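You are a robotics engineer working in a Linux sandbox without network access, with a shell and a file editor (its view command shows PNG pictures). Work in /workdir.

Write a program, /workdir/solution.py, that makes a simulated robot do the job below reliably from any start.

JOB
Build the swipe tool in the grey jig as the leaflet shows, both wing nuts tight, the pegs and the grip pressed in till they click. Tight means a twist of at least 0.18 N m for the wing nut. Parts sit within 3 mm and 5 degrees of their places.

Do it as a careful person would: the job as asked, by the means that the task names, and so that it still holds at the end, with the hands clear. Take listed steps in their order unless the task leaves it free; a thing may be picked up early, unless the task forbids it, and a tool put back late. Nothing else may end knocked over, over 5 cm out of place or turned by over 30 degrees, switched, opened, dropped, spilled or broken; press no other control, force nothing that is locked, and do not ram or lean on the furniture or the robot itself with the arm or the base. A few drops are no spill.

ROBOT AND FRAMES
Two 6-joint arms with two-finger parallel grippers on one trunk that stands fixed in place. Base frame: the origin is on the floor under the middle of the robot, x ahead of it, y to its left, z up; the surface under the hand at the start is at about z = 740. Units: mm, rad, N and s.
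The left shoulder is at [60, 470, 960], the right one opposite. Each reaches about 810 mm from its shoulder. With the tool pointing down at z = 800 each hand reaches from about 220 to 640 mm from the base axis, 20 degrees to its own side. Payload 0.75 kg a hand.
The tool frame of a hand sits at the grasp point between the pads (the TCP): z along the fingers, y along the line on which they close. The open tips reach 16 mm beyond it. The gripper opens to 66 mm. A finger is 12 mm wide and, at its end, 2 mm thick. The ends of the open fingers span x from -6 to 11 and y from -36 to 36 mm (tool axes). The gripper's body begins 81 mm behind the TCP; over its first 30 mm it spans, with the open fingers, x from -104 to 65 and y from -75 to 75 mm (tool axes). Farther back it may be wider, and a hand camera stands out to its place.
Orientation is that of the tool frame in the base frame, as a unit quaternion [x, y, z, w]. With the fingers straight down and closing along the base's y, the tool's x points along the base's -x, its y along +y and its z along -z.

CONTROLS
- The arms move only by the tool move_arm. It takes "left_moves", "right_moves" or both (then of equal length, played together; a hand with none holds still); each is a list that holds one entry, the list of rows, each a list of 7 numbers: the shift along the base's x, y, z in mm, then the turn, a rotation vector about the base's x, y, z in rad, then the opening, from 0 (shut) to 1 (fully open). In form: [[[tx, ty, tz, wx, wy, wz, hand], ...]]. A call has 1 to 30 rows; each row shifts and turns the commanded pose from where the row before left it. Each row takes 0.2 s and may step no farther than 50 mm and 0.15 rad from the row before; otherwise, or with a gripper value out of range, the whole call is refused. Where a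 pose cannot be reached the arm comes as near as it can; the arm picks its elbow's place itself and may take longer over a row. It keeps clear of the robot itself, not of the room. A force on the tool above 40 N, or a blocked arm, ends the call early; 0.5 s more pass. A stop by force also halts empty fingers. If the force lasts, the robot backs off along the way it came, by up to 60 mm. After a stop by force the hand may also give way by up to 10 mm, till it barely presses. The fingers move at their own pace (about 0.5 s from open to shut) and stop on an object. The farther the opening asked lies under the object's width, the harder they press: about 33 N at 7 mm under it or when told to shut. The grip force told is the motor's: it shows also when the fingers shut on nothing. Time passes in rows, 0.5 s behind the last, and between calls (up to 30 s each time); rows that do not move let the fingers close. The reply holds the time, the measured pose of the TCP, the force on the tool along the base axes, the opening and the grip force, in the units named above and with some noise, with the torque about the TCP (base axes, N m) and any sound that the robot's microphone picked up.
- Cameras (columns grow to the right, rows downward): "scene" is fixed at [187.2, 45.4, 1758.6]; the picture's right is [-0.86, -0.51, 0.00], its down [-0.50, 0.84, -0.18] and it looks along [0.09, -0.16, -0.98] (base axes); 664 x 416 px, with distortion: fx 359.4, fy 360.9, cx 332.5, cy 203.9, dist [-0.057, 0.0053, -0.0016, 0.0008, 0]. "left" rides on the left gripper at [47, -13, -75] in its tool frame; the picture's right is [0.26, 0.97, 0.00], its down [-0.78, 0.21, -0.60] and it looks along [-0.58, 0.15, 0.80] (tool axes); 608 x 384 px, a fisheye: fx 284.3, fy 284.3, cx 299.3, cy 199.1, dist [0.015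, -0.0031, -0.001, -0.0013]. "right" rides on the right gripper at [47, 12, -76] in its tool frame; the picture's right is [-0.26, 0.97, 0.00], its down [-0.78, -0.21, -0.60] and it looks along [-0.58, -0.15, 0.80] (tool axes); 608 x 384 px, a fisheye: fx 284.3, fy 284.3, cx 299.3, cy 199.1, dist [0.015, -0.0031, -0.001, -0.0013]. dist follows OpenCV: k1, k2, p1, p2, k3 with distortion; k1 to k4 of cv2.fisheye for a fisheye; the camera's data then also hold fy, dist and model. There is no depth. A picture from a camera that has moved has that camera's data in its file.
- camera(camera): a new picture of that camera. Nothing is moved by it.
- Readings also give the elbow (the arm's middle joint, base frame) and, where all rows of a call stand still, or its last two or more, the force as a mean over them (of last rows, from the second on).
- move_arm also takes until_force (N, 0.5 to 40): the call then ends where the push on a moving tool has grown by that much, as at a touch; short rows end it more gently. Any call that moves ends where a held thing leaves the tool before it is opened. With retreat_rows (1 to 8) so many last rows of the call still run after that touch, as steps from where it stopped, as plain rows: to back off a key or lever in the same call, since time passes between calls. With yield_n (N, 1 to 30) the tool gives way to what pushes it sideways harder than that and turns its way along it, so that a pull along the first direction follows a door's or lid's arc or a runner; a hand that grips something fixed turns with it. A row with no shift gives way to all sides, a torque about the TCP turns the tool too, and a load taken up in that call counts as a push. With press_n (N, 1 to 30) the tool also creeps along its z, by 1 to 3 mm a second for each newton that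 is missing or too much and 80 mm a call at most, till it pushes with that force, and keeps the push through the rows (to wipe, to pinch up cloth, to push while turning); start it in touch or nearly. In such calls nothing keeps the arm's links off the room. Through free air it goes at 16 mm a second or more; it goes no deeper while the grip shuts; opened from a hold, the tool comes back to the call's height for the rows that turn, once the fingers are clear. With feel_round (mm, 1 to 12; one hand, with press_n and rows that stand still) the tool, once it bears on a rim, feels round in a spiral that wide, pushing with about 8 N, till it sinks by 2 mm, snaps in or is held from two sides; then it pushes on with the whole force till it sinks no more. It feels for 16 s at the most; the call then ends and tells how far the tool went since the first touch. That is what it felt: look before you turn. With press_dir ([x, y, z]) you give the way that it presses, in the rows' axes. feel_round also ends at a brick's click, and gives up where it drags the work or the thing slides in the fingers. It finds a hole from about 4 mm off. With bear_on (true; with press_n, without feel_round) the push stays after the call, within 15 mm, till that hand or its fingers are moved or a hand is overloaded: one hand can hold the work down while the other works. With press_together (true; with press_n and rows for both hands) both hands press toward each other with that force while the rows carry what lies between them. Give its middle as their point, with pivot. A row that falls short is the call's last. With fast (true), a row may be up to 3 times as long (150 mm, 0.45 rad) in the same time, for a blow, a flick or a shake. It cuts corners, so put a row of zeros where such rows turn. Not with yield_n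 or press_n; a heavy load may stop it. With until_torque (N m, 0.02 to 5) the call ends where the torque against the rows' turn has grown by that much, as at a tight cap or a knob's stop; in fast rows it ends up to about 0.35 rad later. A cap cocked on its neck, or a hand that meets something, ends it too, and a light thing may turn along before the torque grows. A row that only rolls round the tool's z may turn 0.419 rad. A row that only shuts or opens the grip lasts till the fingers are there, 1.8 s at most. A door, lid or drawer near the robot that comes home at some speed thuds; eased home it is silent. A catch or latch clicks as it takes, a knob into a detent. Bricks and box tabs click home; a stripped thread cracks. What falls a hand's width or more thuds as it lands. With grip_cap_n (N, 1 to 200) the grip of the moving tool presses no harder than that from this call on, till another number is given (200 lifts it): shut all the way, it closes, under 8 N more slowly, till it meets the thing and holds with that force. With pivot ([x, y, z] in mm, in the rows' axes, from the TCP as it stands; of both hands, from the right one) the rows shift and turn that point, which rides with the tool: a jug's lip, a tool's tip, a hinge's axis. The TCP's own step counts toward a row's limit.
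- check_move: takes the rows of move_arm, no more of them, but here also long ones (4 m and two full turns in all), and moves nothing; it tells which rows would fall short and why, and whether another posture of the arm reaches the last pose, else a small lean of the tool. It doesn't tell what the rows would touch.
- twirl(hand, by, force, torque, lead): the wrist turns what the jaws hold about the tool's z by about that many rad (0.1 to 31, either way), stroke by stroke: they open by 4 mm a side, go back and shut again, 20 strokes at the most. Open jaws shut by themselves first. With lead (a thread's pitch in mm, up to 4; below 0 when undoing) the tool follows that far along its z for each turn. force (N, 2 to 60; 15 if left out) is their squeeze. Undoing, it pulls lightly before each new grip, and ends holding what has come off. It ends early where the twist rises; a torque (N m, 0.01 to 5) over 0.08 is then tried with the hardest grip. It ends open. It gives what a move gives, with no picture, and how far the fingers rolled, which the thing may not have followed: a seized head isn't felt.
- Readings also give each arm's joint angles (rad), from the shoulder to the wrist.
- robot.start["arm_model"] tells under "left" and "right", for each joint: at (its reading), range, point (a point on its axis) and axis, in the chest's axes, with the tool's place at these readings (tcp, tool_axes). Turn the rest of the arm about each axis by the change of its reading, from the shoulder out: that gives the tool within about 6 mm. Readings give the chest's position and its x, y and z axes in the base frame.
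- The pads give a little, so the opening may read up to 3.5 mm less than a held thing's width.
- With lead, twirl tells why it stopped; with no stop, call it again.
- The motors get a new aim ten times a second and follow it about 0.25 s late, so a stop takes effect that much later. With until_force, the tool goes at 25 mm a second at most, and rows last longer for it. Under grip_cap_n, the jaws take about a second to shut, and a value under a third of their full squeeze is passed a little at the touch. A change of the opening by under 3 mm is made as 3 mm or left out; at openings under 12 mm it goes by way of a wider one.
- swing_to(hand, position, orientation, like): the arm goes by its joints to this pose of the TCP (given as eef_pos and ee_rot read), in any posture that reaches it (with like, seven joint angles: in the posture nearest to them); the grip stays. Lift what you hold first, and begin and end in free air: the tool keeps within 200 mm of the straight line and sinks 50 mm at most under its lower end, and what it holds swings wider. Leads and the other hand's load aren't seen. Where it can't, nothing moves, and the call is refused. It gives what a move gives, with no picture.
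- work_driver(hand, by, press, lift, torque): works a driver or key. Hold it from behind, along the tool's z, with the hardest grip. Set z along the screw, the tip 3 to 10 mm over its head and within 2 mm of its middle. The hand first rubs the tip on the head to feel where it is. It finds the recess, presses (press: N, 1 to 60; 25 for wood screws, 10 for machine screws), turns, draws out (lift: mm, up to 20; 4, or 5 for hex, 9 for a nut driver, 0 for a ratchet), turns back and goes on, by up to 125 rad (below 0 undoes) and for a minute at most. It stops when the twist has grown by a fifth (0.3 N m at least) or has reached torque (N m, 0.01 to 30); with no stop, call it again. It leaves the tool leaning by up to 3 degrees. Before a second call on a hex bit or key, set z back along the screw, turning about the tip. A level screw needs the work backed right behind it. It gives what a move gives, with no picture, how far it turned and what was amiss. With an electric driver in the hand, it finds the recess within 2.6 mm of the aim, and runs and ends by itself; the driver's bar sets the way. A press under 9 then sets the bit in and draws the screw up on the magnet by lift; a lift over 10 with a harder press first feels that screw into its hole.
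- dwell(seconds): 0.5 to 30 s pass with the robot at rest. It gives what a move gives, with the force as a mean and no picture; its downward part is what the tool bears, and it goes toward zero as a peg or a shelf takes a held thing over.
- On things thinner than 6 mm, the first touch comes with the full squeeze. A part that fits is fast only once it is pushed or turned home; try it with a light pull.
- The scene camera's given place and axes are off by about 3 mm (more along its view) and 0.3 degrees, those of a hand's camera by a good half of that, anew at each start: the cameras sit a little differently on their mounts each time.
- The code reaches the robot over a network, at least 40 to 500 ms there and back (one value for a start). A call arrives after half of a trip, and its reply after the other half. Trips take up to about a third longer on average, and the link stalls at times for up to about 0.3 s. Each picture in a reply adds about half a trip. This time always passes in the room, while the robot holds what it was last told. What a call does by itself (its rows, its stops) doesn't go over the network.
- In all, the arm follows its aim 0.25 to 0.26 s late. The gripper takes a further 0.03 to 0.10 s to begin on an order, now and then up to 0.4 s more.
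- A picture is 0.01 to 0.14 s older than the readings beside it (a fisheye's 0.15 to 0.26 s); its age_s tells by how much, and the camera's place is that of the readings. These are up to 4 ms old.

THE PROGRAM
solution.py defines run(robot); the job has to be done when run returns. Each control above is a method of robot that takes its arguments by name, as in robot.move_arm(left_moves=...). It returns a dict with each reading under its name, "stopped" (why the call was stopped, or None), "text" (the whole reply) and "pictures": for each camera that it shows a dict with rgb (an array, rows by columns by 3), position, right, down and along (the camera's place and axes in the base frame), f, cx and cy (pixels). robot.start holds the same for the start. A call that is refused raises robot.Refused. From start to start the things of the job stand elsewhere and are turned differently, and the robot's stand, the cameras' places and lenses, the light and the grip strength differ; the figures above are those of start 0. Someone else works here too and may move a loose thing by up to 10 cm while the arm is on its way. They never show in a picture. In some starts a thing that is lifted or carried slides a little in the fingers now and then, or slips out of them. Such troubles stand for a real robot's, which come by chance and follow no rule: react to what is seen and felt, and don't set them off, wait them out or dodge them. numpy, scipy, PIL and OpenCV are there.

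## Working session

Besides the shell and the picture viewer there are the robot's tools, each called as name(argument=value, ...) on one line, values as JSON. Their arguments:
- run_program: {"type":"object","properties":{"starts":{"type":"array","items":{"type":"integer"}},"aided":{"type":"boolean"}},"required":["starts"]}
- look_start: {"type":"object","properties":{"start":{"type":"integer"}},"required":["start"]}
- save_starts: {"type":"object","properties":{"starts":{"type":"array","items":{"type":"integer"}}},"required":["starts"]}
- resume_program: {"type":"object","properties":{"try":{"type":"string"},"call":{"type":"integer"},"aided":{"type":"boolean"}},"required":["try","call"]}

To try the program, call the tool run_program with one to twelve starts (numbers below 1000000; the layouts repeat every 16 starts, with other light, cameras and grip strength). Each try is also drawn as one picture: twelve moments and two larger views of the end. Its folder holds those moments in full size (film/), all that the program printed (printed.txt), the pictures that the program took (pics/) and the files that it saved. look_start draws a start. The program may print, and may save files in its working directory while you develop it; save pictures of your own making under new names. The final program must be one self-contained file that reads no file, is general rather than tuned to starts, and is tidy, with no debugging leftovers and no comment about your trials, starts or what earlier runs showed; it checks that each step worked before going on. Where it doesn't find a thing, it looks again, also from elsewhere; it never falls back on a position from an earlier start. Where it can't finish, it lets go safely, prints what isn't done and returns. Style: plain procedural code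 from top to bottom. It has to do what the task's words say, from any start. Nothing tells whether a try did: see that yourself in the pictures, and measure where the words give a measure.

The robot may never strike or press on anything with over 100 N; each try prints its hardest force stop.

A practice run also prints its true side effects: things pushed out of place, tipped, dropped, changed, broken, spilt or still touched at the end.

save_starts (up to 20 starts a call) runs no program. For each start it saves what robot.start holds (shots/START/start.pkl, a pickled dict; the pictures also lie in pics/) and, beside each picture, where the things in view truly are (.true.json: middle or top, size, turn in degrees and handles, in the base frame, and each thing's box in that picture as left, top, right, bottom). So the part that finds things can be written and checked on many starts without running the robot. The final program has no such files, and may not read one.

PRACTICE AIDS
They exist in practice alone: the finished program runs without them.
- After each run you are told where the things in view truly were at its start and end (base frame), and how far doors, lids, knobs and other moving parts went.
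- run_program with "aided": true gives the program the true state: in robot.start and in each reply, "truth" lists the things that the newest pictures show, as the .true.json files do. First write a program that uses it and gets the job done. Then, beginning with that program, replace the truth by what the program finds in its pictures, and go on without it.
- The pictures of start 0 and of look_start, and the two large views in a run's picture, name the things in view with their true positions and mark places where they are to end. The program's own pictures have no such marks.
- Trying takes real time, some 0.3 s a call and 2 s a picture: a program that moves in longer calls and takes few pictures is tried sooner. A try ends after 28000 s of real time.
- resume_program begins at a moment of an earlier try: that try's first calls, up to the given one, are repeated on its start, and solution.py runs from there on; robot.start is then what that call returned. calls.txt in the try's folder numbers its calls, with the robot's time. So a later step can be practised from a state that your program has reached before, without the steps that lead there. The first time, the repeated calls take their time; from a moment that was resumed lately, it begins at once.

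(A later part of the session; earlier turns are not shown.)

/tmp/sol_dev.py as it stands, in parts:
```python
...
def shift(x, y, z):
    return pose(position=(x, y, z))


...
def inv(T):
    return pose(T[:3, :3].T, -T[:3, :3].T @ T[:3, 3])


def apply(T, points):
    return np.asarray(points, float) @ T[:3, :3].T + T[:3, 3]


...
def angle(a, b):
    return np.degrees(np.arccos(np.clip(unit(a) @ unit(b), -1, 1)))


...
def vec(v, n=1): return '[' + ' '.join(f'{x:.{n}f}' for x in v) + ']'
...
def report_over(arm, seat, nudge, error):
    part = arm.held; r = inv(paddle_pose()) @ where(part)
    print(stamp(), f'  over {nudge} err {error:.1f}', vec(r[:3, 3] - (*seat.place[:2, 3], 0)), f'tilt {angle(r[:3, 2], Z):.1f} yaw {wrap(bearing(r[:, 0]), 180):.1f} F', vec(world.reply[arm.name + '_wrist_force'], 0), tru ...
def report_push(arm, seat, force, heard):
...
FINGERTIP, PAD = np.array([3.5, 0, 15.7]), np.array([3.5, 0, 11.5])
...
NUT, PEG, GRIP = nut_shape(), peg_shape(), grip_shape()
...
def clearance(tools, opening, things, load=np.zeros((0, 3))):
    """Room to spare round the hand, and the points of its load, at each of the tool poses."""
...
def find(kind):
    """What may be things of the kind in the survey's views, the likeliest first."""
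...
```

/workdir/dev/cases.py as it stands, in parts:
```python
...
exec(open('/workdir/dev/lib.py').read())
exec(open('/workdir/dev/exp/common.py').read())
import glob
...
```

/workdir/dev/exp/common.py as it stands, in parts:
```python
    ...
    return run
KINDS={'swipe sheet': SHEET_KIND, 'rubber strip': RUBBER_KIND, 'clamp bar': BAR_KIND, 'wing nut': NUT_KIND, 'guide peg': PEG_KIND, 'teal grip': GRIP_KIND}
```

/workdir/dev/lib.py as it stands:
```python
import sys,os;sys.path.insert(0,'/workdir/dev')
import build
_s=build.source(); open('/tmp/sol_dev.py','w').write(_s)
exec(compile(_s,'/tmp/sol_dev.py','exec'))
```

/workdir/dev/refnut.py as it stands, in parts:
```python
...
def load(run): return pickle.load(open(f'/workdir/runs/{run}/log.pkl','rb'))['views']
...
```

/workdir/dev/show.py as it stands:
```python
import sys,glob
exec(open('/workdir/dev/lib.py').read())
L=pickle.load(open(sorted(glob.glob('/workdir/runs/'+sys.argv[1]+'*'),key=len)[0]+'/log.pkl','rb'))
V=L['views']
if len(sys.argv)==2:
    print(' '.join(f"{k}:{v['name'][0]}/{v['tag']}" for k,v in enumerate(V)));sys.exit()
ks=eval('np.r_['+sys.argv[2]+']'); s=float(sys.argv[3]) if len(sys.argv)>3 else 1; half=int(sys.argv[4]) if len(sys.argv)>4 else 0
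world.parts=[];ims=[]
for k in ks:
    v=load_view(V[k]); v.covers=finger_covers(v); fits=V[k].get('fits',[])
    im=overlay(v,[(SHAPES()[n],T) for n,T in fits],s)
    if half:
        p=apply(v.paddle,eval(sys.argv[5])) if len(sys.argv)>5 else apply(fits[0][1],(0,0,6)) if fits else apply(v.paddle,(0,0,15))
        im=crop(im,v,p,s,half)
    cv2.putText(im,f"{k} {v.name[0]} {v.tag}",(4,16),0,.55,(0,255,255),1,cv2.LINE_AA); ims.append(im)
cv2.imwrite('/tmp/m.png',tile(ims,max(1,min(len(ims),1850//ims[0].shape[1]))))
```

View /tmp/m.png

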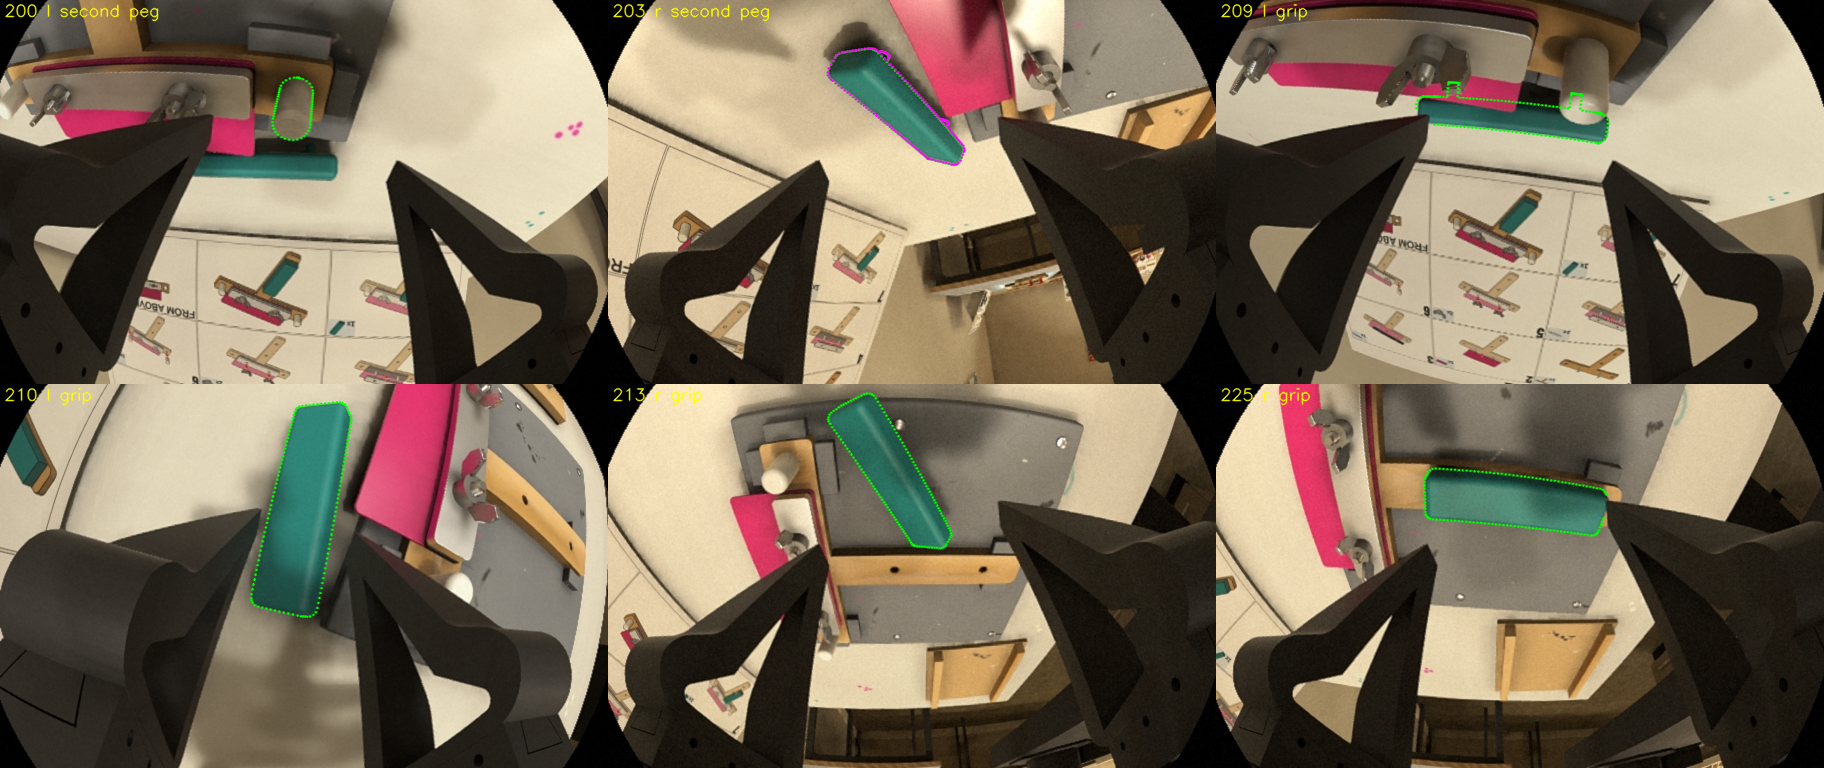

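```bash
cd /workdir/dev; cat > /tmp/t.py <<'E'
exec(open('/workdir/dev/lib.py').read())
exec(open('/workdir/dev/exp/common.py').read())
import glob
L=pickle.load(open('/workdir/runs/036_start88/log.pkl','rb'))
tr=L['trace']; V=L['views']
P=V[200]['paddle']; peg=[(PEG,P@shift(0,82,0))]; nut=[(NUT,P@shift(0,36,11))]
for k in range(V[197]['call'],V[213]['call']):
    t=tr[k]; r=t['reply']; n=t['arm']
    c=clearance(t['tool'][None],r[n+'_width'],peg)[0]
    tru=[(x['centre'],x.get('tilt')) for x in r.get('truth',[]) if x['name']=='guide peg']
    print(k,n[0],len(t['rows']),[i for i,v in enumerate(V) if v['call']==k+1],vec(apply(inv(P)@t['tool'],PAD),0),'lean %.0f'%angle(t['tool'][:3,2],-Z),'clear %.0f'%c,vec(r[n+'_wrist_force'],0),r[n+'_width'],tru, r['text'][r['text'].find('sound'):][:60] if 'sound' in r['text'] else '')
E
python3 /tmp/t.py; python3 show.py 036_start88 "200,201,202,204,205,206,207,208,209,210,211,212,213,214,215,216" 2 150 "(0,82,12)"
```

```text
1041 r 3 [] [1 82 14] lean 62 clear 5 [0 0 0] 23.5 [([495.0, -157.0, 769.0], 0), ([495.0, 7.0, 769.0], 0)] 
1042 r 4 [] [0 80 41] lean 62 clear 11 [7 13 -8] 23.5 [([495.0, -157.0, 769.0], 0), ([495.0, 7.0, 769.0], 0)] 
1043 r 29 [] [-175 -376 205] lean 0 clear 27 [9 1 0] 23.5 [([495.0, -157.0, 769.0], 0), ([495.0, 7.0, 769.0], 0)] 
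1044 l 28 [198] [-3 84 39] lean 20 clear 26 [-13 12 2] 66.0 [([495.0, -157.0, 769.0], 0), ([495.0, 7.0, 769.0], 0)] 
1045 l 9 [199] [7 91 34] lean 20 clear 21 [-18 16 1] 66.0 [([495.0, -157.0, 769.0], 0), ([495.0, 7.0, 769.0], 0)] 
1046 l 21 [200] [-1 89 35] lean 20 clear 20 [-0 1 3] 66.0 [([495.0, -157.0, 769.0], 0), ([495.0, 7.0, 769.0], 0)] 
1047 r 3 [] [-177 -376 205] lean 1 clear 27 [6 1 -0] 66.0 [([495.0, -157.0, 769.0], 0), ([495.0, 7.0, 769.0], 0)] 
1048 l 29 [] [-174 524 210] lean 0 clear 27 [10 -1 1] 66.0 [([495.0, -157.0, 769.0], 0), ([495.0, 7.0, 769.0], 0)] 
1049 r 26 [201] [35 44 36] lean 29 clear 9 [-14 -12 3] 66.0 [([495.0, -157.0, 769.0], 0), ([495.0, 7.0, 769.0], 0)] 
1050 r 14 [202] [30 65 38] lean 30 clear 21 [-8 -8 3] 66.0 [([495.0, -157.0, 769.0], 0), ([495.0, 7.0, 769.0], 0)] 
1051 r 23 [203] [56 33 37] lean 30 clear 27 [-4 -2 3] 66.0 [([495.0, -157.0, 769.0], 0), ([495.0, 7.0, 769.0], 0)] 
1052 r 2 [204] [55 32 32] lean 30 clear 27 [21 14 -5] 66.0 [([495.0, -157.0, 769.0], 0), ([495.0, 7.0, 769.0], 0)] 
1053 r 4 [205] [51 32 31] lean 30 clear 27 [22 14 -6] 66.0 [([495.0, -157.0, 769.0], 0), ([495.0, 7.0, 769.0], 0)] 
1054 r 22 [206] [30 66 41] lean 30 clear 23 [-12 -14 2] 66.0 [([495.0, -157.0, 769.0], 0), ([495.0, 7.0, 769.0], 0)] 
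1055 r 29 [] [-174 -373 209] lean 0 clear 27 [9 0 1] 66.0 [([495.0, -157.0, 769.0], 0), ([495.0, 7.0, 769.0], 0)] 
1056 l 27 [207] [37 90 38] lean 30 clear 12 [-12 12 3] 66.0 [([495.0, -157.0, 769.0], 0), ([495.0, 7.0, 769.0], 0)] 
1057 l 17 [208] [61 108 35] lean 40 clear 24 [-11 7 3] 66.0 [([495.0, -157.0, 769.0], 0), ([495.0, 7.0, 769.0], 0)] 
1058 l 30 [] [25 65 53] lean 41 clear 27 [-13 18 3] 66.0 [([495.0, -157.0, 769.0], 0), ([495.0, 7.0, 769.0], 0)] 
1059 l 2 [209] [22 69 30] lean 40 clear 17 [-10 15 4] 66.0 [([495.0, -157.0, 769.0], 0), ([495.0, 7.0, 769.0], 0)] 
1060 l 3 [] [22 68 30] lean 40 clear 8 [-11 16 4] 32.9 [([495.0, -157.0, 769.0], 0), ([495.0, 7.0, 769.0], 0)] 
1061 l 30 [] [76 78 125] lean 46 clear 27 [-4 2 2] 32.9 [([495.0, -157.0, 769.0], 0), ([495.0, 7.0, 769.0], 0)] 
1062 l 5 [] [62 87 29] lean 40 clear 27 [-6 4 4] 32.9 [([495.0, -157.0, 769.0], 0), ([495.0, 7.0, 769.0], 0)] 
1063 l 8 [210] [58 86 13] lean 40 clear 17 [-15 11 5] 32.9 [([495.0, -157.0, 769.0], 0), ([495.0, 7.0, 769.0], 0)] 
1064 l 8 [] [60 86 12] lean 40 clear 18 [-18 12 5] 32.9 [([495.0, -157.0, 769.0], 0), ([495.0, 7.0, 769.0], 0)] 
1065 l 8 [] [58 86 12] lean 40 clear 17 [-15 11 5] 32.9 [([495.0, -157.0, 769.0], 0), ([495.0, 7.0, 769.0], 0)] 
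1066 l 4 [] [59 86 -7] lean 40 clear 12 [-15 11 6] 32.9 [([495.0, -157.0, 769.0], 0), ([495.0, 7.0, 769.0], 0)] 
1067 l 7 [] [60 85 -7] lean 40 clear 15 [-18 12 5] 27.8 [([495.0, -157.0, 769.0], 0), ([495.0, 7.0, 769.0], 0)] 
1068 l 4 [] [59 85 26] lean 40 clear 25 [19 -13 -8] 27.8 [([495.0, -157.0, 769.0], 0), ([495.0, 7.0, 769.0], 0)] 
1069 l 30 [] [-17 96 82] lean 27 clear 27 [11 -11 -4] 27.8 [([495.0, -157.0, 769.0], 0), ([495.0, 7.0, 769.0], 0)] 
1070 l 30 [] [-44 70 85] lean 33 clear 27 [8 -12 -4] 12.9 [([495.0, -157.0, 769.0], 0), ([497.0, 4.0, 770.0], 12)] 
1071 l 30 [] [-96 -10 117] lean 51 clear 27 [-5 13 2] 12.9 [([495.0, -157.0, 769.0], 0), ([497.0, 4.0, 770.0], 12)] 
1072 l 7 [] [-84 -43 37] lean 51 clear 27 [-6 15 5] 12.9 [([495.0, -157.0, 769.0], 0), ([497.0, 4.0, 770.0], 12)] 
1073 l 8 [] [-81 -44 22] lean 51 clear 27 [-2 4 5] 12.9 [([495.0, -157.0, 769.0], 0), ([497.0, 4.0, 770.0], 12)] 
1074 l 4 [] [-78 -44 13] lean 51 clear 27 [-6 14 10] 12.9 [([495.0, -157.0, 769.0], 0), ([497.0, 4.0, 770.0], 12)] 
1075 l 2 [] [-78 -44 13] lean 51 clear 27 [-6 13 9] 12.9 [([495.0, -157.0, 769.0], 0), ([497.0, 4.0, 770.0], 12)] 
1076 l 2 [] [-78 -44 13] lean 51 clear 27 [-5 13 11] 12.9 [([495.0, -157.0, 769.0], 0), ([497.0, 4.0, 770.0], 12)] 
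1077 l 2 [] [-78 -44 13] lean 51 clear 27 [-4 8 9] 12.9 [([495.0, -157.0, 769.0], 0), ([497.0, 4.0, 770.0], 12)] 
1078 l 2 [] [-78 -45 13] lean 52 clear 27 [-6 12 12] 12.9 [([495.0, -157.0, 769.0], 0), ([497.0, 4.0, 770.0], 12)] 
1079 l 2 [] [-78 -45 13] lean 51 clear 27 [-6 12 10] 12.9 [([495.0, -157.0, 769.0], 0), ([497.0, 4.0, 770.0], 12)] 
1080 l 3 [] [-78 -45 14] lean 52 clear 27 [2 -6 -2] 23.9 [([495.0, -157.0, 769.0], 0), ([497.0, 4.0, 770.0], 12)] 
1081 l 4 [] [-95 -54 39] lean 51 clear 27 [0 1 -8] 23.9 [([495.0, -157.0, 769.0], 0), ([497.0, 4.0, 770.0], 12)] 
1082 l 30 [] [8 337 166] lean 27 clear 27 [11 -7 -2] 23.9 [([495.0, -157.0, 769.0], 0), ([497.0, 4.0, 770.0], 12)] 
1083 l 27 [] [-178 524 208] lean 0 clear 27 [10 -1 1] 23.9 [([495.0, -157.0, 769.0], 0), ([497.0, 4.0, 770.0], 12)] 
1084 r 18 [211] [-79 -74 62] lean 10 clear 27 [-8 -7 2] 66.0 [([495.0, -157.0, 769.0], 0), ([497.0, 4.0, 770.0], 12)] 
1085 r 13 [212] [-79 -55 65] lean 10 clear 27 [-9 -9 1] 66.0 [([495.0, -157.0, 769.0], 0), ([497.0, 4.0, 770.0], 12)] 
1086 r 25 [213] [-63 -78 66] lean 10 clear 27 [10 8 -4] 66.0 [([495.0, -157.0, 769.0], 0), ([497.0, 4.0, 770.0], 12)] 
```

View /tmp/m.png

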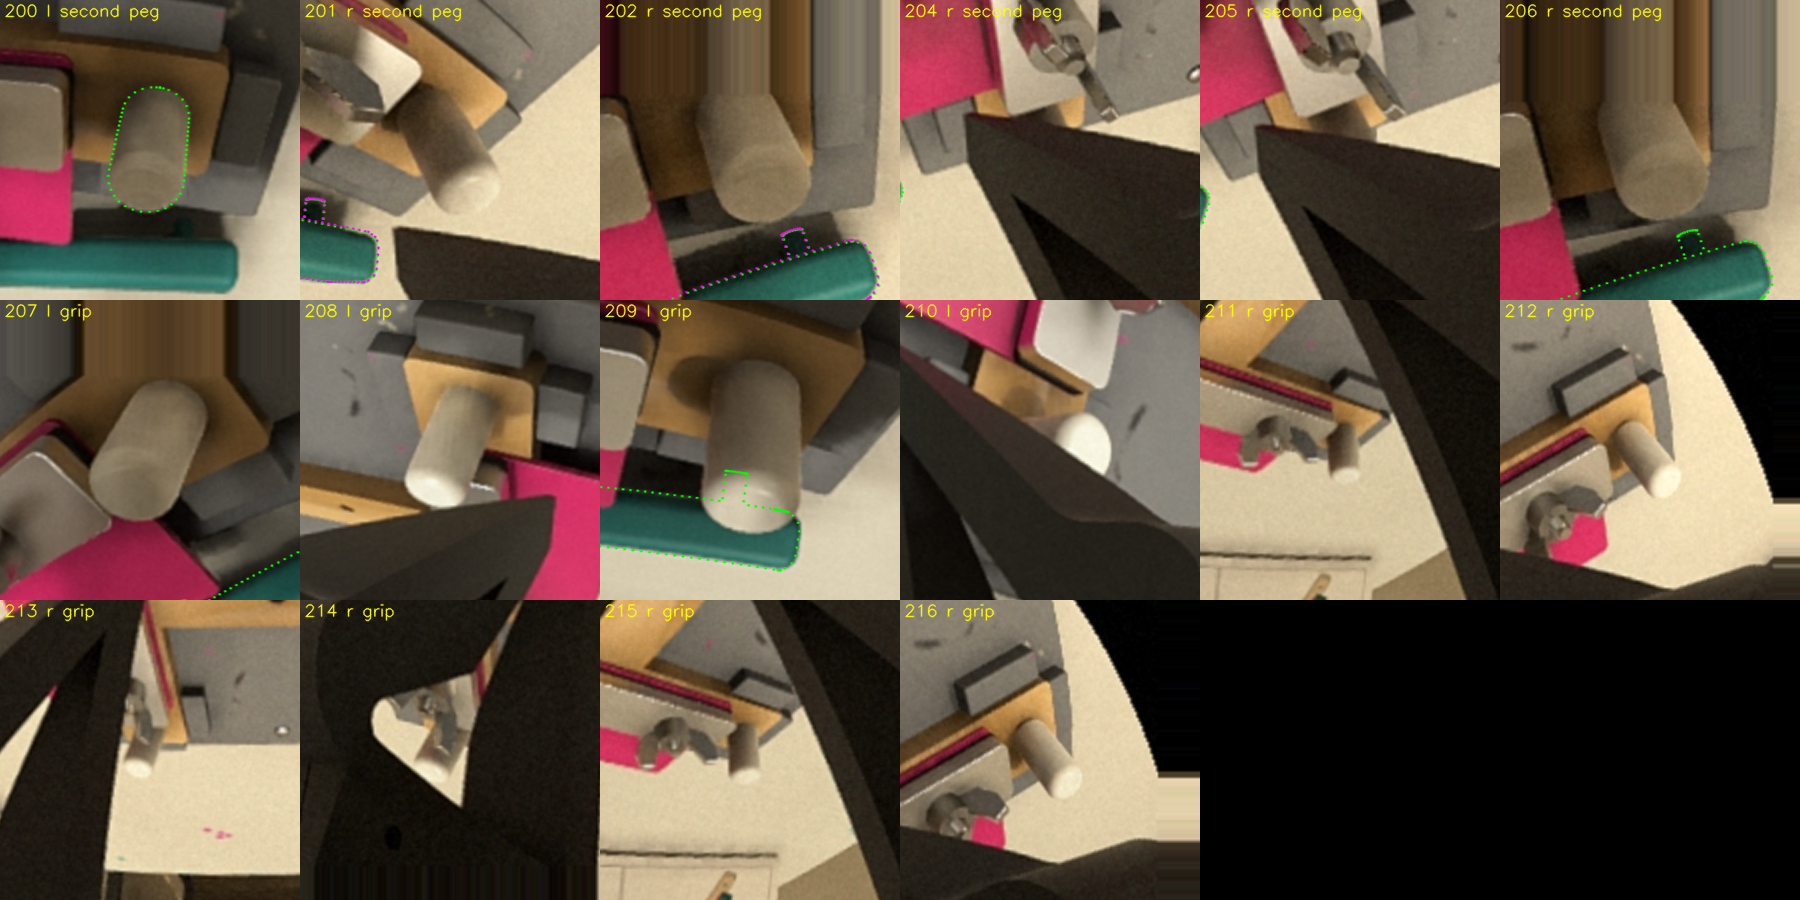

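```bash
cd /workdir/runs; grep -v '^         ~\|checkpoint\|push \|locate\|at grasp\|  hand \|hover\|nut match\|stroke\|felt\|over release' 036_start82/debug.txt | cut -c1-130 | awk '/== first wing nut/{f=1} {print}' | head -120
```

```text
#171 v80 == sheet [-117 281 0] loose  
#171 v80 plan l cost 13.4  lean 40>40 at [16 27 2] stage [-90 0 1]
   width 55.7 of 56.0
   put [ 0.83 -0.55 -0.25  0.04 -0.14  0.14]
#199 v85 == sheet [-89 -1 1] loose  
#199 v85 plan r cost 5.0  lean 40>40 at [16 -39 2] final
   width 55.7 of 56.0
#214 v89   over (0, 0) err 0.3 [-0.2 -0.2 26.9] tilt 0.2 yaw 0.1 F [-18 -7 4] true[-0 0 1] tilt 1
#224 v90   over down err 0.0 [1.2 0.3 23.5] tilt 1.6 yaw -0.3 F [-15 -6 6] true[-1 -0 0] tilt 2
#233 v92   over (0, 0) err 0.3 [-0.2 -0.0 27.0] tilt 0.2 yaw -0.1 F [-17 -7 3] true[-0 0 1] tilt 1
#243 v93   over down err 0.0 [0.8 0.7 19.0] tilt 0.8 yaw 0.1 F [4 2 3] true[-0 -1 1] tilt 2
#253 v96 == sheet [17 1 2] engaged h 4.1 
#260 v99 == rubber strip [-121 221 0] loose  
#260 v99 plan l cost 8.2  lean 30>30 at [0 -26 2] stage [-90 0 1]
   width 19.5 of 20.0
   put [-0.21 -1.15  0.49 -0.11 -0.07  0.03]
#289 v104 == rubber strip [-90 -1 2] loose  
#289 v104 plan r cost 3.0  lean 35>35 at [0 26 2] final
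   width 19.5 of 20.0
#309 v108   over (0, 0) err 0.2 [0.2 -0.0 27.3] tilt 0.1 yaw -0.0 F [3 0 3] true[-1 -1 -1] tilt 1
#318 v109   over down err 0.0 [-0.1 -0.6 18.8] tilt 0.2 yaw -0.0 F [0 0 3] true[-1 -0 -0] tilt 1
#329 v112 == rubber strip [-1 -1 4] engaged h 2.6 
#337 v115 == clamp bar [-124 168 2] loose  
#337 v115 plan l cost 10.3  lean 55>55 at [0 -1 2] stage [-90 0 3]
   width 21.0 of 22.0
   put [ 1.84 -2.89  4.71 -0.57 -0.67 -0.24]
#366 v120 == clamp bar [-89 -3 3] loose  
#366 v120 plan r cost 5.8  lean 40>40 at [0 3 7] final
   width 21.0 of 22.0
#384 v124   over (0, 0) err 0.3 [0.2 0.2 27.3] tilt 0.4 yaw 0.1 F [4 1 3] true[-0 0 2] tilt 1
#394 v125   over down err 0.0 [-0.7 -1.3 18.2] tilt 0.3 yaw 0.2 F [-4 -2 4] true[-0 1 2] tilt 1
#405 v128 == clamp bar [-0 -0 8] engaged h 4.7 
#411 v131 == first wing nut [-168 -291 -14] loose  
#411 v131 plan r cost 8.0 loose lean 20>51 at [-3 0 10] stage [-70 -62 2]
   width 30.7 of 32.0
   put [ 0.43  1.02 -0.44  0.51 -0.28 -0.25]
#440 v135 == first wing nut [-75 -61 -0] loose  
#440 v135 plan r cost 0.6  lean 25>25 at [0 0 13] final
   width 30.7 of 32
#457 v139   over (0, 0) err 0.1 [0.1 0.1 27.3] tilt 0.1 yaw 19.9 F [2 2 4] true[-1 0 1] tilt 1
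#465 v140   over down err 0.0 [-1.0 -0.1 19.0] tilt 1.9 yaw 21.4 F [5 3 4] true[0 -1 -0] tilt 1
#475 v143 == first wing nut [-0 -36 26] engaged h 16.8 
#775 v159 == first wing nut [0 -36 20] engaged h 10.5 fast
#838 v189 == second wing nut [-150 -146 -12] loose  
#838 v189 plan r cost 1.0  lean 29>30 at [0 0 13] final
   width 30.7 of 32
#866 v193   over (0, 0) err 0.3 [0.0 0.2 25.8] tilt 0.2 yaw 30.0 F [-10 -9 1] true[-0 0 0] tilt 1
#876 v194   over down err 0.0 [-0.3 -0.0 18.3] tilt 2.1 yaw 30.1 F [-2 -1 4] true[-0 0 -0] tilt 1
#886 v197 == second wing nut [-0 36 26] engaged h 16.7 
Trying again: the wing nut does not get tight.
   restart in drive [0.4 5.8 0.2 1.6 -0.8 1.4]
   restart in drive [6.3 -2.4 13.1 0.2 -1.3 -1.8]
#1664 v240 == second wing nut [-0 36 22] engaged h 12.5 
   restart in drive [-0.2 1.7 1.2 2.3 -1.1 1.3]
   restart in drive [-4.1 0.9 -2.6 0.8 2.2 1.2]
   restart in drive [5.7 1.9 18.4 3.2 -0.8 -0.5]
#2088 v273 == second wing nut [-0 36 20] engaged h 10.8 fast
   restart in drive [2.3 -1.6 3.5 1.4 -2.1 -0.6]
   restart in drive [-1.8 0.6 -4.6 1.5 1.6 0.9]
#2100 v279 == first peg [94 -214 -14] loose  
#2100 v279 plan r cost 10.9 loose lean 20>19 at [-3 -5 11] stage [-70 -62 -2]
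   width 30.6 of 37.3
   put [-0.08  0.35  0.29  0.1   0.08  0.25]
   restart in drive [1.0 -0.2 2.0 2.1 -0.9 0.0]
#2127 v283 == first peg [-69 -57 -2] loose  
#2127 v283 plan r cost 3.6  lean 31>60 at [0 0 14] final
   width 12.6 of 14
   restart in drive [2.4 -4.0 6.5 0.2 1.5 -1.8]
#2149 v287   over (0, 0) err 0.3 [-0.2 -0.1 10.8] tilt 0.2 yaw 69.9 F [-8 -3 5] true[-0 -0 0] tilt 0
#2164 v288   over down err 0.0 [0.7 0.6 -0.6] tilt 0.7 yaw 69.3 F [-6 -2 4] true[-0 -1 1] tilt 0
   restart in drive [-5.4 4.2 -9.8 0.8 2.9 1.9]
   restart in drive [2.9 0.6 4.7 4.0 1.0 -0.3]
#2173 v291 == first peg [-0 -82 11] engaged h -0.3 fast
   restart in drive [0.5 0.3 10.9 -0.9 1.9 -1.1]
   restart in drive [0.1 -1.2 -2.8 2.6 -0.3 0.1]
#2179 v294 == second peg [-129 -343 -14] loose  
#2179 v294 plan r cost 5.3  lean 30>60 at [0 0 14] final
   width 12.5 of 14
   restart in drive [3.0 -1.2 -5.5 -1.8 2.1 -0.7]
#2198 v298   over (0, 0) err 0.2 [-0.1 0.2 10.0] tilt 0.1 yaw 20.0 F [-8 -10 6] true[-8 -2 2] tilt 4
Trying again: stopped in row 2 (right hand): the force on the tool passed its limit at 43 N (the readings are from after the stop)
   restart in drive [0.9 9.0 8.5 2.0 -2.1 1.0]
#2253 v313 == second peg [-69 76 -2] loose  
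#2253 v313 plan l cost 9.5  lean 30>30 at [0 0 14] stage [-100 62 -2]
   width 12.6 of 14
   put [ 1.02 -1.86  0.39 -0.53 -0.34 -0.1 ]
   restart in drive [2.9 -1.3 -5.0 -1.8 1.9 -0.2]
   restart in drive [3.3 5.4 14.8 3.4 3.3 -0.1]
#2285 v318 == second peg [-99 59 -2] loose  
#2285 v318 plan r cost 3.6  lean 36>55 at [0 0 14] final
   restart in drive [1.8 2.3 9.8 3.3 2.0 1.2]
   width 12.6 of 14
#2314 v322   over (0, 0) err 0.6 [-0.2 0.6 10.0] tilt 0.1 yaw 10.1 F [-10 -12 6] true[0 0 0] tilt 1
#2329 v323   over down err 0.0 [-0.2 0.4 2.2] tilt 0.9 yaw 10.2 F [-8 -11 5] true[0 -0 1] tilt 1
   restart in drive [1.8 6.5 -7.3 2.9 -0.0 2.2]
#2339 v326 == second peg [-0 82 11] engaged h 0.1 fast
   restart in drive [1.1 1.7 -1.7 -0.1 2.3 0.4]
   restart in drive [7.7 1.7 26.6 5.7 -0.3 0.3]
#2347 v329 == grip [23 -147 -8] loose  
#2347 v329 plan r cost 19.5 loose lean 20>37 at [-4 -5 16] stage [-100 -62 6]
   width 0.0 of 41.2
Trying again: the fingers have not got the grip properly.
   restart in drive [2.2 4.5 2.3 1.9 2.5 1.1]
   restart in drive [5.8 1.7 18.2 5.1 -1.3 0.7]
#2367 v333 == grip [25 -148 -6] loose  
#2367 v333 plan r cost 10.8 loose lean 10>10 at [1 -0 12] stage [-100 -62 6]
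   restart in drive [-4.1 -0.8 -7.5 0.9 4.1 -0.6]
   width 21.1 of 26.3
   restart in drive [-0.6 0.6 1.6 2.2 0.0 0.0]
   put [ 3.15  5.02  9.4   1.01 -1.1  -0.09]
   restart in drive [0.8 -0.5 1.8 -0.6 3.3 0.2]
   restart in drive [5.3 4.6 20.0 5.0 2.0 0.4]
   restart in drive [0.4 2.2 -3.1 2.7 -0.6 0.7]
   restart in drive [-0.6 -0.9 6.2 -2.0 4.5 -0.9]
   restart in drive [-0.7 1.3 -9.2 2.6 4.5 1.4]
   restart in drive [-1.6 -2.7 9.9 3.0 5.0 -0.5]
   restart in drive [-0.7 -0.2 -0.5 -1.8 2.6 -0.1]
   restart in drive [4.5 4.0 22.1 5.5 3.0 0.4]
#2426 v352 == grip [-105 -57 9] loose  
#2426 v352 plan r cost 25.0 loose lean 0>0 at [1 -9 7] stage [-100 -62 9]
```

```bash
cd /workdir/runs; grep -v '^         ~\|checkpoint' 036_start82/debug.txt | sed -n '/#475 /,/#2088/p' | grep 'stroke\|nut match\|restart\|==\|Trying' | sed -e 's/worst/w/; s/nut match//; s/ true\[.*//; s/stroke //' | awk '/^#.* [lr] lean/{printf "%s", $0; getline n; while (n ~ /restart/) {getline n}; print " |" n; next} {print}' | sed -e 's/  */ /g' | cut -c1-175
```

```text
#475 v143 == first wing nut [-0 -36 26] engaged h 16.8 
#493 v143 r lean 20 q2 0.73 idle 39 span 225/225 down 3 w [1.9 2.9 2.6] tq 7 0 2 7 3 3 0 5 5 3 1 2 | 0.24 z 16.3 turned 186+3 cal
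#516 v144 r lean 20 q2 0.74 idle 43 span 220/220 down 3 w [1.6 5.1 4.0] tq 1 8 12 5 10 8 8 12 -1 -1 1 | 0.23 z 15.7 turned 177-5 cal
#540 v145 r lean 20 q2 0.74 idle 40 span 225/225 down 3 w [1.4 4.5 2.5] tq -5 -3 4 -2 8 4 5 8 3 2 4 -1 | 0.24 z 15.2 turned 185-2 cal
#563 v146 r lean 20 q2 0.73 idle 43 span 225/225 down 2 w [1.6 4.6 2.5] tq 1 -1 -1 1 -1 1 0 5 15 -0 -3 -2 | 0.24 z 14.8 turned 182+3 cal
#587 v147 r lean 20 q2 0.73 idle 42 span 220/220 down 4 w [2.0 3.2 2.3] tq -1 -4 6 3 10 6 4 -1 -1 10 4 | 0.25 z 14.2 turned 178+1 cal
#609 v148 r lean 20 q2 0.74 idle 41 span 220/220 down 2 w [1.9 3.8 1.8] tq -2 -3 6 11 2 11 8 -4 13 10 0 | 0.22 z 13.8 turned 179+2 cal
#631 v149 r lean 20 q2 0.73 idle 42 span 220/220 down 2 w [2.0 4.4 2.7] tq -4 4 12 10 -3 2 4 4 11 3 -1 | 0.25 z 13.3 turned 178-3 cal
#655 v150 r lean 20 q2 0.73 idle 42 span 225/225 down 3 w [2.0 3.8 2.9] tq -5 5 9 10 1 9 2 6 1 2 1 3 | 0.23 z 12.8 turned 183-2 cal
#679 v151 r lean 20 q2 0.71 idle 43 span 225/225 down 3 w [1.4 5.0 2.3] tq -2 9 3 -1 0 2 4 -2 9 3 9 4 | 0.24 z 12.2 turned 182+1 cal
#701 v152 r lean 20 q2 0.72 idle 40 span 220/220 down 2 w [1.8 3.9 1.6] tq -8 11 10 12 5 -1 9 3 9 12 8 | 0.22 z 11.7 turned 180-2 cal
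#723 v153 r lean 20 q2 0.72 idle 38 span 220/220 down 2 w [2.7 3.2 1.4] tq 10 -3 -4 6 9 2 11 -2 9 10 2 | 0.27 z 11.2 turned 182+2 cal
#746 v154 r lean 20 q2 0.72 idle 42 span 220/220 down 3 w [2.3 4.3 2.1] tq -6 7 7 7 12 8 1 -3 9 16 9 | 0.25 z 10.7 turned 178-10 cal
#763 v155 r lean 20 q2 0.72 idle 40 span 92/230 down 3 w [2.6 0.9 3.6] tq 3 3 1 29 48 | 0.23 z 10.7 turned 52-14 cal
#775 v159 == first wing nut [0 -36 20] engaged h 10.5 fast
#838 v189 == second wing nut [-150 -146 -12] loose 
#886 v197 == second wing nut [-0 36 26] engaged h 16.7 
#901 v197 r lean 32 q2 0.69 idle 38 span 160/230 down 4 w [2.1 3.4 4.8] tq 10 1 5 -5 1 7 -8 -2 | 0.18 z 16.3 turned 122-26 cal
#931 v198 r lean 32 q2 0.72 idle 40 span 310/310 down 5 w [2.5 4.0 3.8] tq -3 -1 -1 -1 -5 -3 -10 9 -1 4 -8 0 15 15 16 -3 | 0.27 z 15.6 turned 270+1 cal
#947 v199 r lean 32 q2 0.69 idle 39 span 100/225 down 2 w [2.8 1.6 5.4] tq -4 1 1 -3 9 | 0.26 z 15.8 turned 61-10 cal
#974 v200 r lean 36 q2 0.67 idle 27 span 297/297 down 3 w [1.4 2.2 4.1] tq 9 4 5 -5 -6 -7 4 9 5 -6 -4 6 6 5 1 | 0.27 z 15.4 turned 270-45 cal
#1000 v201 r lean 32 q2 0.73 idle 42 span 300/305 down 2 w [1.2 7.2 1.4] tq -1 -4 1 -4 1 -2 9 8 -7 -5 4 7 14 -6 0 | 0.25 z 14.6 turned 258-22 cal
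#1014 v202 r lean 32 q2 0.72 idle 40 span 60/250 down 2 w [1.1 6.1 0.9] tq 4 7 -4 | 0.28 z 15.1 turned 20-11 cal
#1028 v203 r lean 32 q2 0.71 idle 43 span 80/245 down 2 w [2.8 3.4 5.2] tq 3 -1 2 12 | 0.32 z 15.1 turned 37-3 cal
#1049 v204 r lean 32 q2 0.70 idle 42 span 180/215 down 4 w [1.0 5.6 2.8] tq 6 0 -2 7 8 1 -1 8 -5 | 0.23 z 14.6 turned 138-28 cal
#1064 v205 r lean 32 q2 0.74 idle 41 span 60/275 down 3 w [1.4 5.4 2.5] tq 3 13 -7 | 0.27 z 14.9 turned 19-15 cal
#1088 v206 r lean 32 q2 0.72 idle 39 span 240/270 down 4 w [1.1 6.4 3.8] tq 9 3 -7 3 -6 -0 -5 5 -7 10 6 8 | 0.22 z 14.3 turned 201-20 cal
#1103 v207 r lean 32 q2 0.72 idle 40 span 80/270 down 2 w [1.1 5.7 1.6] tq 12 -6 2 -4 | 0.30 z 14.7 turned 40-2 cal
#1119 v208 r lean 32 q2 0.70 idle 43 span 80/240 down 4 w [2.8 5.0 4.8] tq -1 11 1 -1 | 0.26 z 14.6 turned 37+1 cal
#1140 v209 r lean 32 q2 0.70 idle 42 span 180/205 down 4 w [1.9 6.8 3.2] tq 5 -7 12 16 13 1 10 -6 6 | 0.19 z 14.1 turned 138-40 cal
#1156 v210 r lean 32 q2 0.73 idle 39 span 60/275 down 4 w [1.8 5.9 3.0] tq -7 -9 9 | 0.29 z 14.3 turned 21-17 cal
#1179 v211 r lean 32 q2 0.73 idle 43 span 240/275 down 3 w [0.9 6.2 5.0] tq 2 9 -5 -8 5 8 3 4 -6 13 -3 8 | 0.22 z 13.9 turned 197-16 cal
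#1194 v212 r lean 32 q2 0.73 idle 38 span 60/270 down 3 w [1.1 6.1 2.8] tq 7 -7 8 | 0.29 z 14.3 turned 22-20 cal
#1217 v213 r lean 32 q2 0.73 idle 40 span 240/270 down 3 w [1.8 5.6 3.5] tq -7 -4 -8 -6 1 -7 1 7 8 9 1 -7 | 0.25 z 13.7 turned 200-17 cal
#1233 v214 r lean 32 q2 0.73 idle 43 span 60/270 down 4 w [1.2 6.0 2.9] tq -3 -7 -1 | 0.29 z 14.1 turned 17-9 cal
#1246 v215 r lean 32 q2 0.73 idle 39 span 60/260 down 2 w [1.3 5.6 0.6] tq -3 -5 2 | 0.30 z 14.3 turned 21-17 cal
#1261 v216 r lean 32 q2 0.71 idle 43 span 100/260 down 2 w [3.1 1.6 5.3] tq 10 1 -1 12 -2 | 0.25 z 14.1 turned 57+13 cal
#1279 v217 r lean 32 q2 0.70 idle 41 span 160/195 down 2 w [1.1 6.4 4.1] tq 1 -8 10 -3 10 -3 6 6 | 0.21 z 13.7 turned 119-43 cal
#1307 v218 r lean 32 q2 0.71 idle 41 span 280/290 down 5 w [1.8 6.7 2.8] tq -3 12 -4 -7 6 -5 8 -5 -8 -6 9 10 8 5 | 0.25 z 13.2 turned 239-14 cal
#1322 v219 r lean 32 q2 0.72 idle 42 span 60/250 down 3 w [1.5 6.1 3.3] tq -5 -4 -5 | 0.30 z 13.7 turned 18-15 cal
#1336 v220 r lean 32 q2 0.70 idle 39 span 80/245 down 2 w [2.5 2.1 5.1] tq -5 2 -0 0 | 0.28 z 13.6 turned 41+1 cal
#1356 v221 r lean 32 q2 0.70 idle 41 span 180/210 down 3 w [1.3 6.3 3.2] tq -4 -4 13 -2 10 10 16 5 -5 | 0.24 z 13.1 turned 139-68 cal
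#1384 v222 r lean 32 q2 0.72 idle 40 span 300/310 down 4 w [1.7 6.2 2.6] tq 10 -5 -6 -8 -8 6 3 -9 -0 -4 0 7 10 10 10 | 0.26 z 12.7 turned 260-20 cal
#1398 v223 r lean 32 q2 0.72 idle 38 span 60/250 down 2 w [0.7 6.2 1.8] tq 5 -2 -2 | 0.31 z 13.2 turned 22-9 cal
#1415 v224 r lean 32 q2 0.68 idle 39 span 100/240 down 4 w [2.1 0.8 5.2] tq 5 -1 11 -1 11 | 0.25 z 13.1 turned 61-5 cal
#1433 v225 r lean 32 q2 0.68 idle 42 span 140/190 down 3 w [1.0 5.1 3.4] tq 7 -10 13 1 -6 4 -3 | 0.22 z 12.7 turned 98-30 cal
#1458 v226 r lean 32 q2 0.71 idle 43 span 280/295 down 2 w [1.3 7.1 2.4] tq 9 15 -1 -5 0 -4 -10 -8 5 12 8 3 5 2 | 0.26 z 12.2 turned 237-19 cal
#1473 v227 r lean 32 q2 0.72 idle 39 span 60/255 down 3 w [1.4 5.9 2.3] tq -4 -2 -8 | 0.29 z 12.8 turned 21-18 cal
#1494 v228 r lean 32 q2 0.68 idle 42 span 200/255 down 3 w [2.5 5.6 3.8] tq 6 11 3 9 11 8 5 12 4 -6 | 0.21 z 12.2 turned 158-33 cal
#1519 v229 r lean 32 q2 0.73 idle 43 span 280/310 down 2 w [1.9 5.3 3.3] tq 7 -4 3 -4 -10 -5 6 -9 -7 6 5 11 14 8 | 0.25 z 11.6 turned 237-9 cal
#1535 v230 r lean 32 q2 0.73 idle 40 span 60/260 down 4 w [1.1 6.2 2.1] tq 11 3 7 | 0.31 z 12.2 turned 20-13 cal
#1548 v231 r lean 32 q2 0.71 idle 41 span 60/255 down 2 w [0.6 5.9 0.5] tq 7 8 -4 | 0.31 z 12.2 turned 19-16 cal
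#1562 v232 r lean 32 q2 0.70 idle 38 span 80/250 down 2 w [2.4 4.9 4.8] tq 4 15 14 16 | 0.29 z 12.2 turned 42-6 cal
#1585 v233 r lean 32 q2 0.70 idle 40 span 220/220 down 2 w [2.1 4.1 3.6] tq -2 -0 6 12 11 -1 -3 19 22 7 -1 -2 -3 | 0.22 z 11.5 turned 180-76 cal
#1607 v234 r lean 32 q2 0.72 idle 43 span 113/113 down 3 w [1.6 4.0 2.3] tq 7 10 0 0 9 -8 -8 -6 5 12 | 0.29 z 12.0 turned 70-66 cal
#1628 v235 r lean 32 q2 0.72 idle 41 span 111/111 down 3 w [1.5 3.5 2.0] tq 10 8 -6 -0 -6 -3 -4 10 -8 8 | 0.30 z 12.1 turned 70-67 cal
#1648 v236 r lean 32 q2 0.71 idle 40 span 110/110 down 2 w [1.1 4.8 1.1] tq 12 -3 -5 -4 9 -8 -7 -12 9 -5 | 0.32 z 12.1 turned 70-59 cal
Trying again: the wing nut does not get tight.
 restart in drive [0.4 5.8 0.2 1.6 -0.8 1.4]
 restart in drive [6.3 -2.4 13.1 0.2 -1.3 -1.8]
#1664 v240 == second wing nut [-0 36 22] engaged h 12.5 
#1679 v240 r lean 32 q2 0.65 idle 39 span 160/270 down 4 w [1.8 7.7 1.4] tq -2 -5 -4 -7 3 -6 3 5 | 0.08 z 12.3 turned 121+38 cal
#1701 v244 r lean 32 q2 0.75 idle 43 span 60/270 down 4 w [0.4 5.6 4.6] tq -2 5 -3 | 0.28 z 12.2 turned 17-10 cal
#1714 v245 r lean 32 q2 0.75 idle 39 span 60/260 down 2 w [0.8 5.8 1.9] tq -6 10 -5 | 0.30 z 12.0 turned 21-10 cal
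#1731 v246 r lean 32 q2 0.74 idle 39 span 120/250 down 3 w [4.2 2.8 3.3] tq 5 7 -2 9 1 7 | 0.23 z 11.9 turned 81-9 cal
#1748 v247 r lean 32 q2 0.69 idle 41 span 100/185 down 4 w [1.2 5.7 1.7] tq -5 -3 -5 0 13 | 0.26 z 11.6 turned 59-42 cal
#1764 v248 r lean 36 q2 0.64 idle 36 span 40/306 down 5 w [1.8 0.8 6.8] tq 7 -8 | 0.23 z 11.7 turned 4-4 cal
#1786 v249 r lean 36 q2 0.68 idle 36 span 220/306 down 3 w [1.6 3.0 5.2] tq -5 1 -4 10 -4 -4 -1 -4 -8 -3 7 | 0.11 z 11.5 turned 184+36 cal
#1807 v253 r lean 32 q2 0.76 idle 40 span 72/285 down 2 w [0.6 5.7 4.6] tq -7 4 20 -2 | 0.27 z 11.4 turned 32-9 cal
#1823 v254 r lean 32 q2 0.76 idle 41 span 48/111 down 4 w [0.5 4.2 3.8] tq -2 -1 -4 -3 | 0.28 z 11.4 turned 7+1 cal
#1837 v255 r lean 32 q2 0.76 idle 43 span 48/113 down 2 w [0.8 4.8 3.2] tq -4 -2 -3 8 | 0.29 z 11.5 turned 5-2 cal
#1852 v256 r lean 32 q2 0.76 idle 40 span 48/110 down 3 w [1.0 4.9 3.7] tq -5 -7 -0 -4 | 0.30 z 11.4 turned 8+2 cal
#1869 v257 r lean 32 q2 0.75 idle 44 span 60/114 down 4 w [0.9 5.4 3.4] tq 10 -1 0 4 -0 | 0.26 z 11.5 turned 16+17 cal
#1888 v258 r lean 32 q2 0.72 idle 42 span 140/220 down 4 w [1.9 6.7 3.7] tq 8 -5 -6 -3 5 -8 1 | 0.21 z 11.1 turned 98-66 cal
#1912 v259 r lean 32 q2 0.65 idle 39 span 185/185 down 4 w [1.3 2.9 1.4] tq -2 -5 8 10 0 17 1 6 -4 7 5 -3 | 0.23 z 10.9 turned 146-56 cal
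#1928 v260 r lean 32 q2 0.76 idle 41 span 60/111 down 2 w [1.6 5.3 4.2] tq -1 -2 0 -0 2 | 0.30 z 11.1 turned 19-3 cal
#1943 v261 r lean 32 q2 0.75 idle 40 span 80/255 down 3 w [2.4 5.6 2.4] tq 9 15 2 3 | 0.29 z 11.0 turned 40+9 cal
#1962 v262 r lean 32 q2 0.70 idle 43 span 140/215 down 4 w [1.6 5.4 3.3] tq 5 0 -7 -0 -1 10 16 | 0.23 z 10.6 turned 97-47 cal
#1979 v263 r lean 32 q2 0.79 idle 25 span 120/295 down 2 w [0.8 6.4 3.3] tq 11 6 10 3 -5 -5 | 0.29 z 10.8 turned 95-25 cal
#1992 v264 r lean 32 q2 0.77 idle 41 span 60/265 down 2 w [0.7 5.9 3.3] tq -8 2 9 | 0.28 z 10.8 turned 19-11 cal
#2009 v265 r lean 32 q2 0.75 idle 43 span 60/260 down 6 w [1.4 5.3 3.8] tq 2 3 -4 | 0.30 z 10.6 turned 17+1 cal
#2024 v266 r lean 32 q2 0.74 idle 38 span 60/240 down 4 w [1.9 6.1 2.7] tq 12 8 4 | 0.29 z 10.7 turned 22-9 cal
#2039 v267 r lean 32 q2 0.73 idle 40 span 84/230 down 2 w [2.7 1.1 6.2] tq 2 8 32 33 11 | 0.22 z 10.7 turned 44-15 cal
#2059 v268 r lean 32 q2 0.70 idle 42 span 112/112 down 2 w [1.2 4.9 1.9] tq 1 -7 -3 15 11 11 12 15 -7 18 | 0.26 z 10.6 turned 70-71 cal
#2076 v269 r lean 32 q2 0.70 idle 41 span 72/111 down 3 w [0.9 5.4 3.1] tq -3 -4 1 -3 13 7 | 0.21 z 10.6 turned 31-28 cal
 restart in drive [-4.1 0.9 -2.6 0.8 2.2 1.2]
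 restart in drive [5.7 1.9 18.4 3.2 -0.8 -0.5]
```

```bash
cd /workdir/dev; cat > /tmp/t.py <<'E'
import pickle,numpy as np,sys
np.set_printoptions(precision=0,suppress=True,linewidth=200)
for run in ('036_start82','036_start91','036_start88'):
    L=pickle.load(open(f'/workdir/runs/{run}/log.pkl','rb')); tr=L['trace']; print(run)
    for k in range(100,len(tr),len(tr)//11):
        t=tr[k]; print(k,t['arm'][0],'droop',1e3*t['droop'],'play',1e3*t['play'])
E
python3 /tmp/t.py
```

```text
036_start82
100 l droop [-0. -3.  2.  6. -1. -5.] play [ 2. 14.  7.  5.  4.  5.]
331 r droop [ 1. -1.  0.  1. -0. -4.] play [ 3. 14.  5.  5.  3.  7.]
562 r droop [-1.  3. -8.  4.  7.  2.] play [ 3. 15.  6.  4.  2.  6.]
793 r droop [  0.   7. -16.  -1.  18.   6.] play [ 2. 16.  5.  2.  1.  4.]
1024 r droop [ -1.   9. -23.   9.  22.   3.] play [ 2. 16.  5.  3.  1.  5.]
1255 r droop [ -5.  11. -27.  14.  27.  -5.] play [ 2. 16.  5.  8.  1.  5.]
1486 r droop [  4. -11.   9.  12.   3.  20.] play [ 2. 15.  2.  6.  1.  1.]
1717 r droop [  6. -17.  32. -27.   4.  36.] play [ 3. 15.  7.  4.  7.  1.]
1948 l droop [ 1.  6. -1. -7. -0.  0.] play [ 1. 16.  5.  4.  2.  5.]
2179 r droop [ -3.   1. -12. -55. -13.  54.] play [ 1. 17.  8.  1. 10.  1.]
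2410 r droop [ -3.   1. -16. -55. -12.  56.] play [ 1. 17.  9.  1. 11.  2.]
036_start91
100 l droop [ 2.  0.  1. -4. -2.  5.] play [ 1. 17.  7.  3.  4.  3.]
280 r droop [ 1.  3. -7. -0.  2. -2.] play [ 2. 16.  7.  3.  4.  4.]
460 r droop [ 0.  2. -8. -2.  1.  2.] play [ 1. 15.  3.  2.  1.  4.]
640 r droop [  1.   9. -23.   0.  10.  -4.] play [ 1. 16.  4.  2.  2.  3.]
820 r droop [  1.  13. -28.  -0.  16.  -5.] play [ 1. 16.  3.  2.  1.  2.]
1000 r droop [  2.  11. -24.  -3.   9.  -6.] play [ 1. 18.  5.  2.  3.  2.]
1180 r droop [  1.  11. -27.  -4.  10.  -7.] play [ 1. 18.  5.  2.  3.  2.]
1360 r droop [  1.   7. -21.  -5.   7.  -8.] play [ 1. 18.  6.  1.  1.  1.]
1540 l droop [-1. -2. -1. -5.  4.  2.] play [ 2. 15.  4.  4.  1.  3.]
1720 l droop [ 0.  2. -9. -2. 12.  5.] play [ 2. 15.  2.  4.  1.  4.]
1900 r droop [  1.   8.  -9.  -0.   2. -10.] play [ 1. 15.  9.  1.  4.  2.]
036_start88
100 r droop [-1.  3. -7.  2.  6. -5.] play [ 2. 14.  7.  3.  3.  4.]
204 r droop [  1.   3. -11.  -1.   4.   1.] play [ 1. 15.  7.  2.  3.  3.]
308 r droop [-1. -5.  9. -1.  1.  1.] play [ 2. 14.  6.  3.  2.  3.]
412 r droop [-1. -3. 10. -3.  2.  5.] play [ 2. 14.  6.  3.  2.  2.]
516 r droop [-1. -3.  9. -2.  0.  6.] play [ 2. 14.  6.  3.  2.  2.]
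620 r droop [-1.  7. -7.  2.  4.  9.] play [ 1. 15.  6.  2.  1.  2.]
724 r droop [-1.  2. -2. -3.  1. 11.] play [ 1. 15.  6.  2.  1.  2.]
828 r droop [-0.  3. -2. -4. -3. 13.] play [ 1. 15.  7.  2.  1.  2.]
932 r droop [-1.  1. -4. -1. -2. 15.] play [ 1. 13.  5.  1.  2.  3.]
1036 r droop [-4.  9. -2. -1.  4.  8.] play [ 2. 12.  6.  3.  2.  2.]
1140 r droop [-3. -2. -0. -4. -2. 11.] play [ 2. 17.  9.  3.  5.  3.]
```

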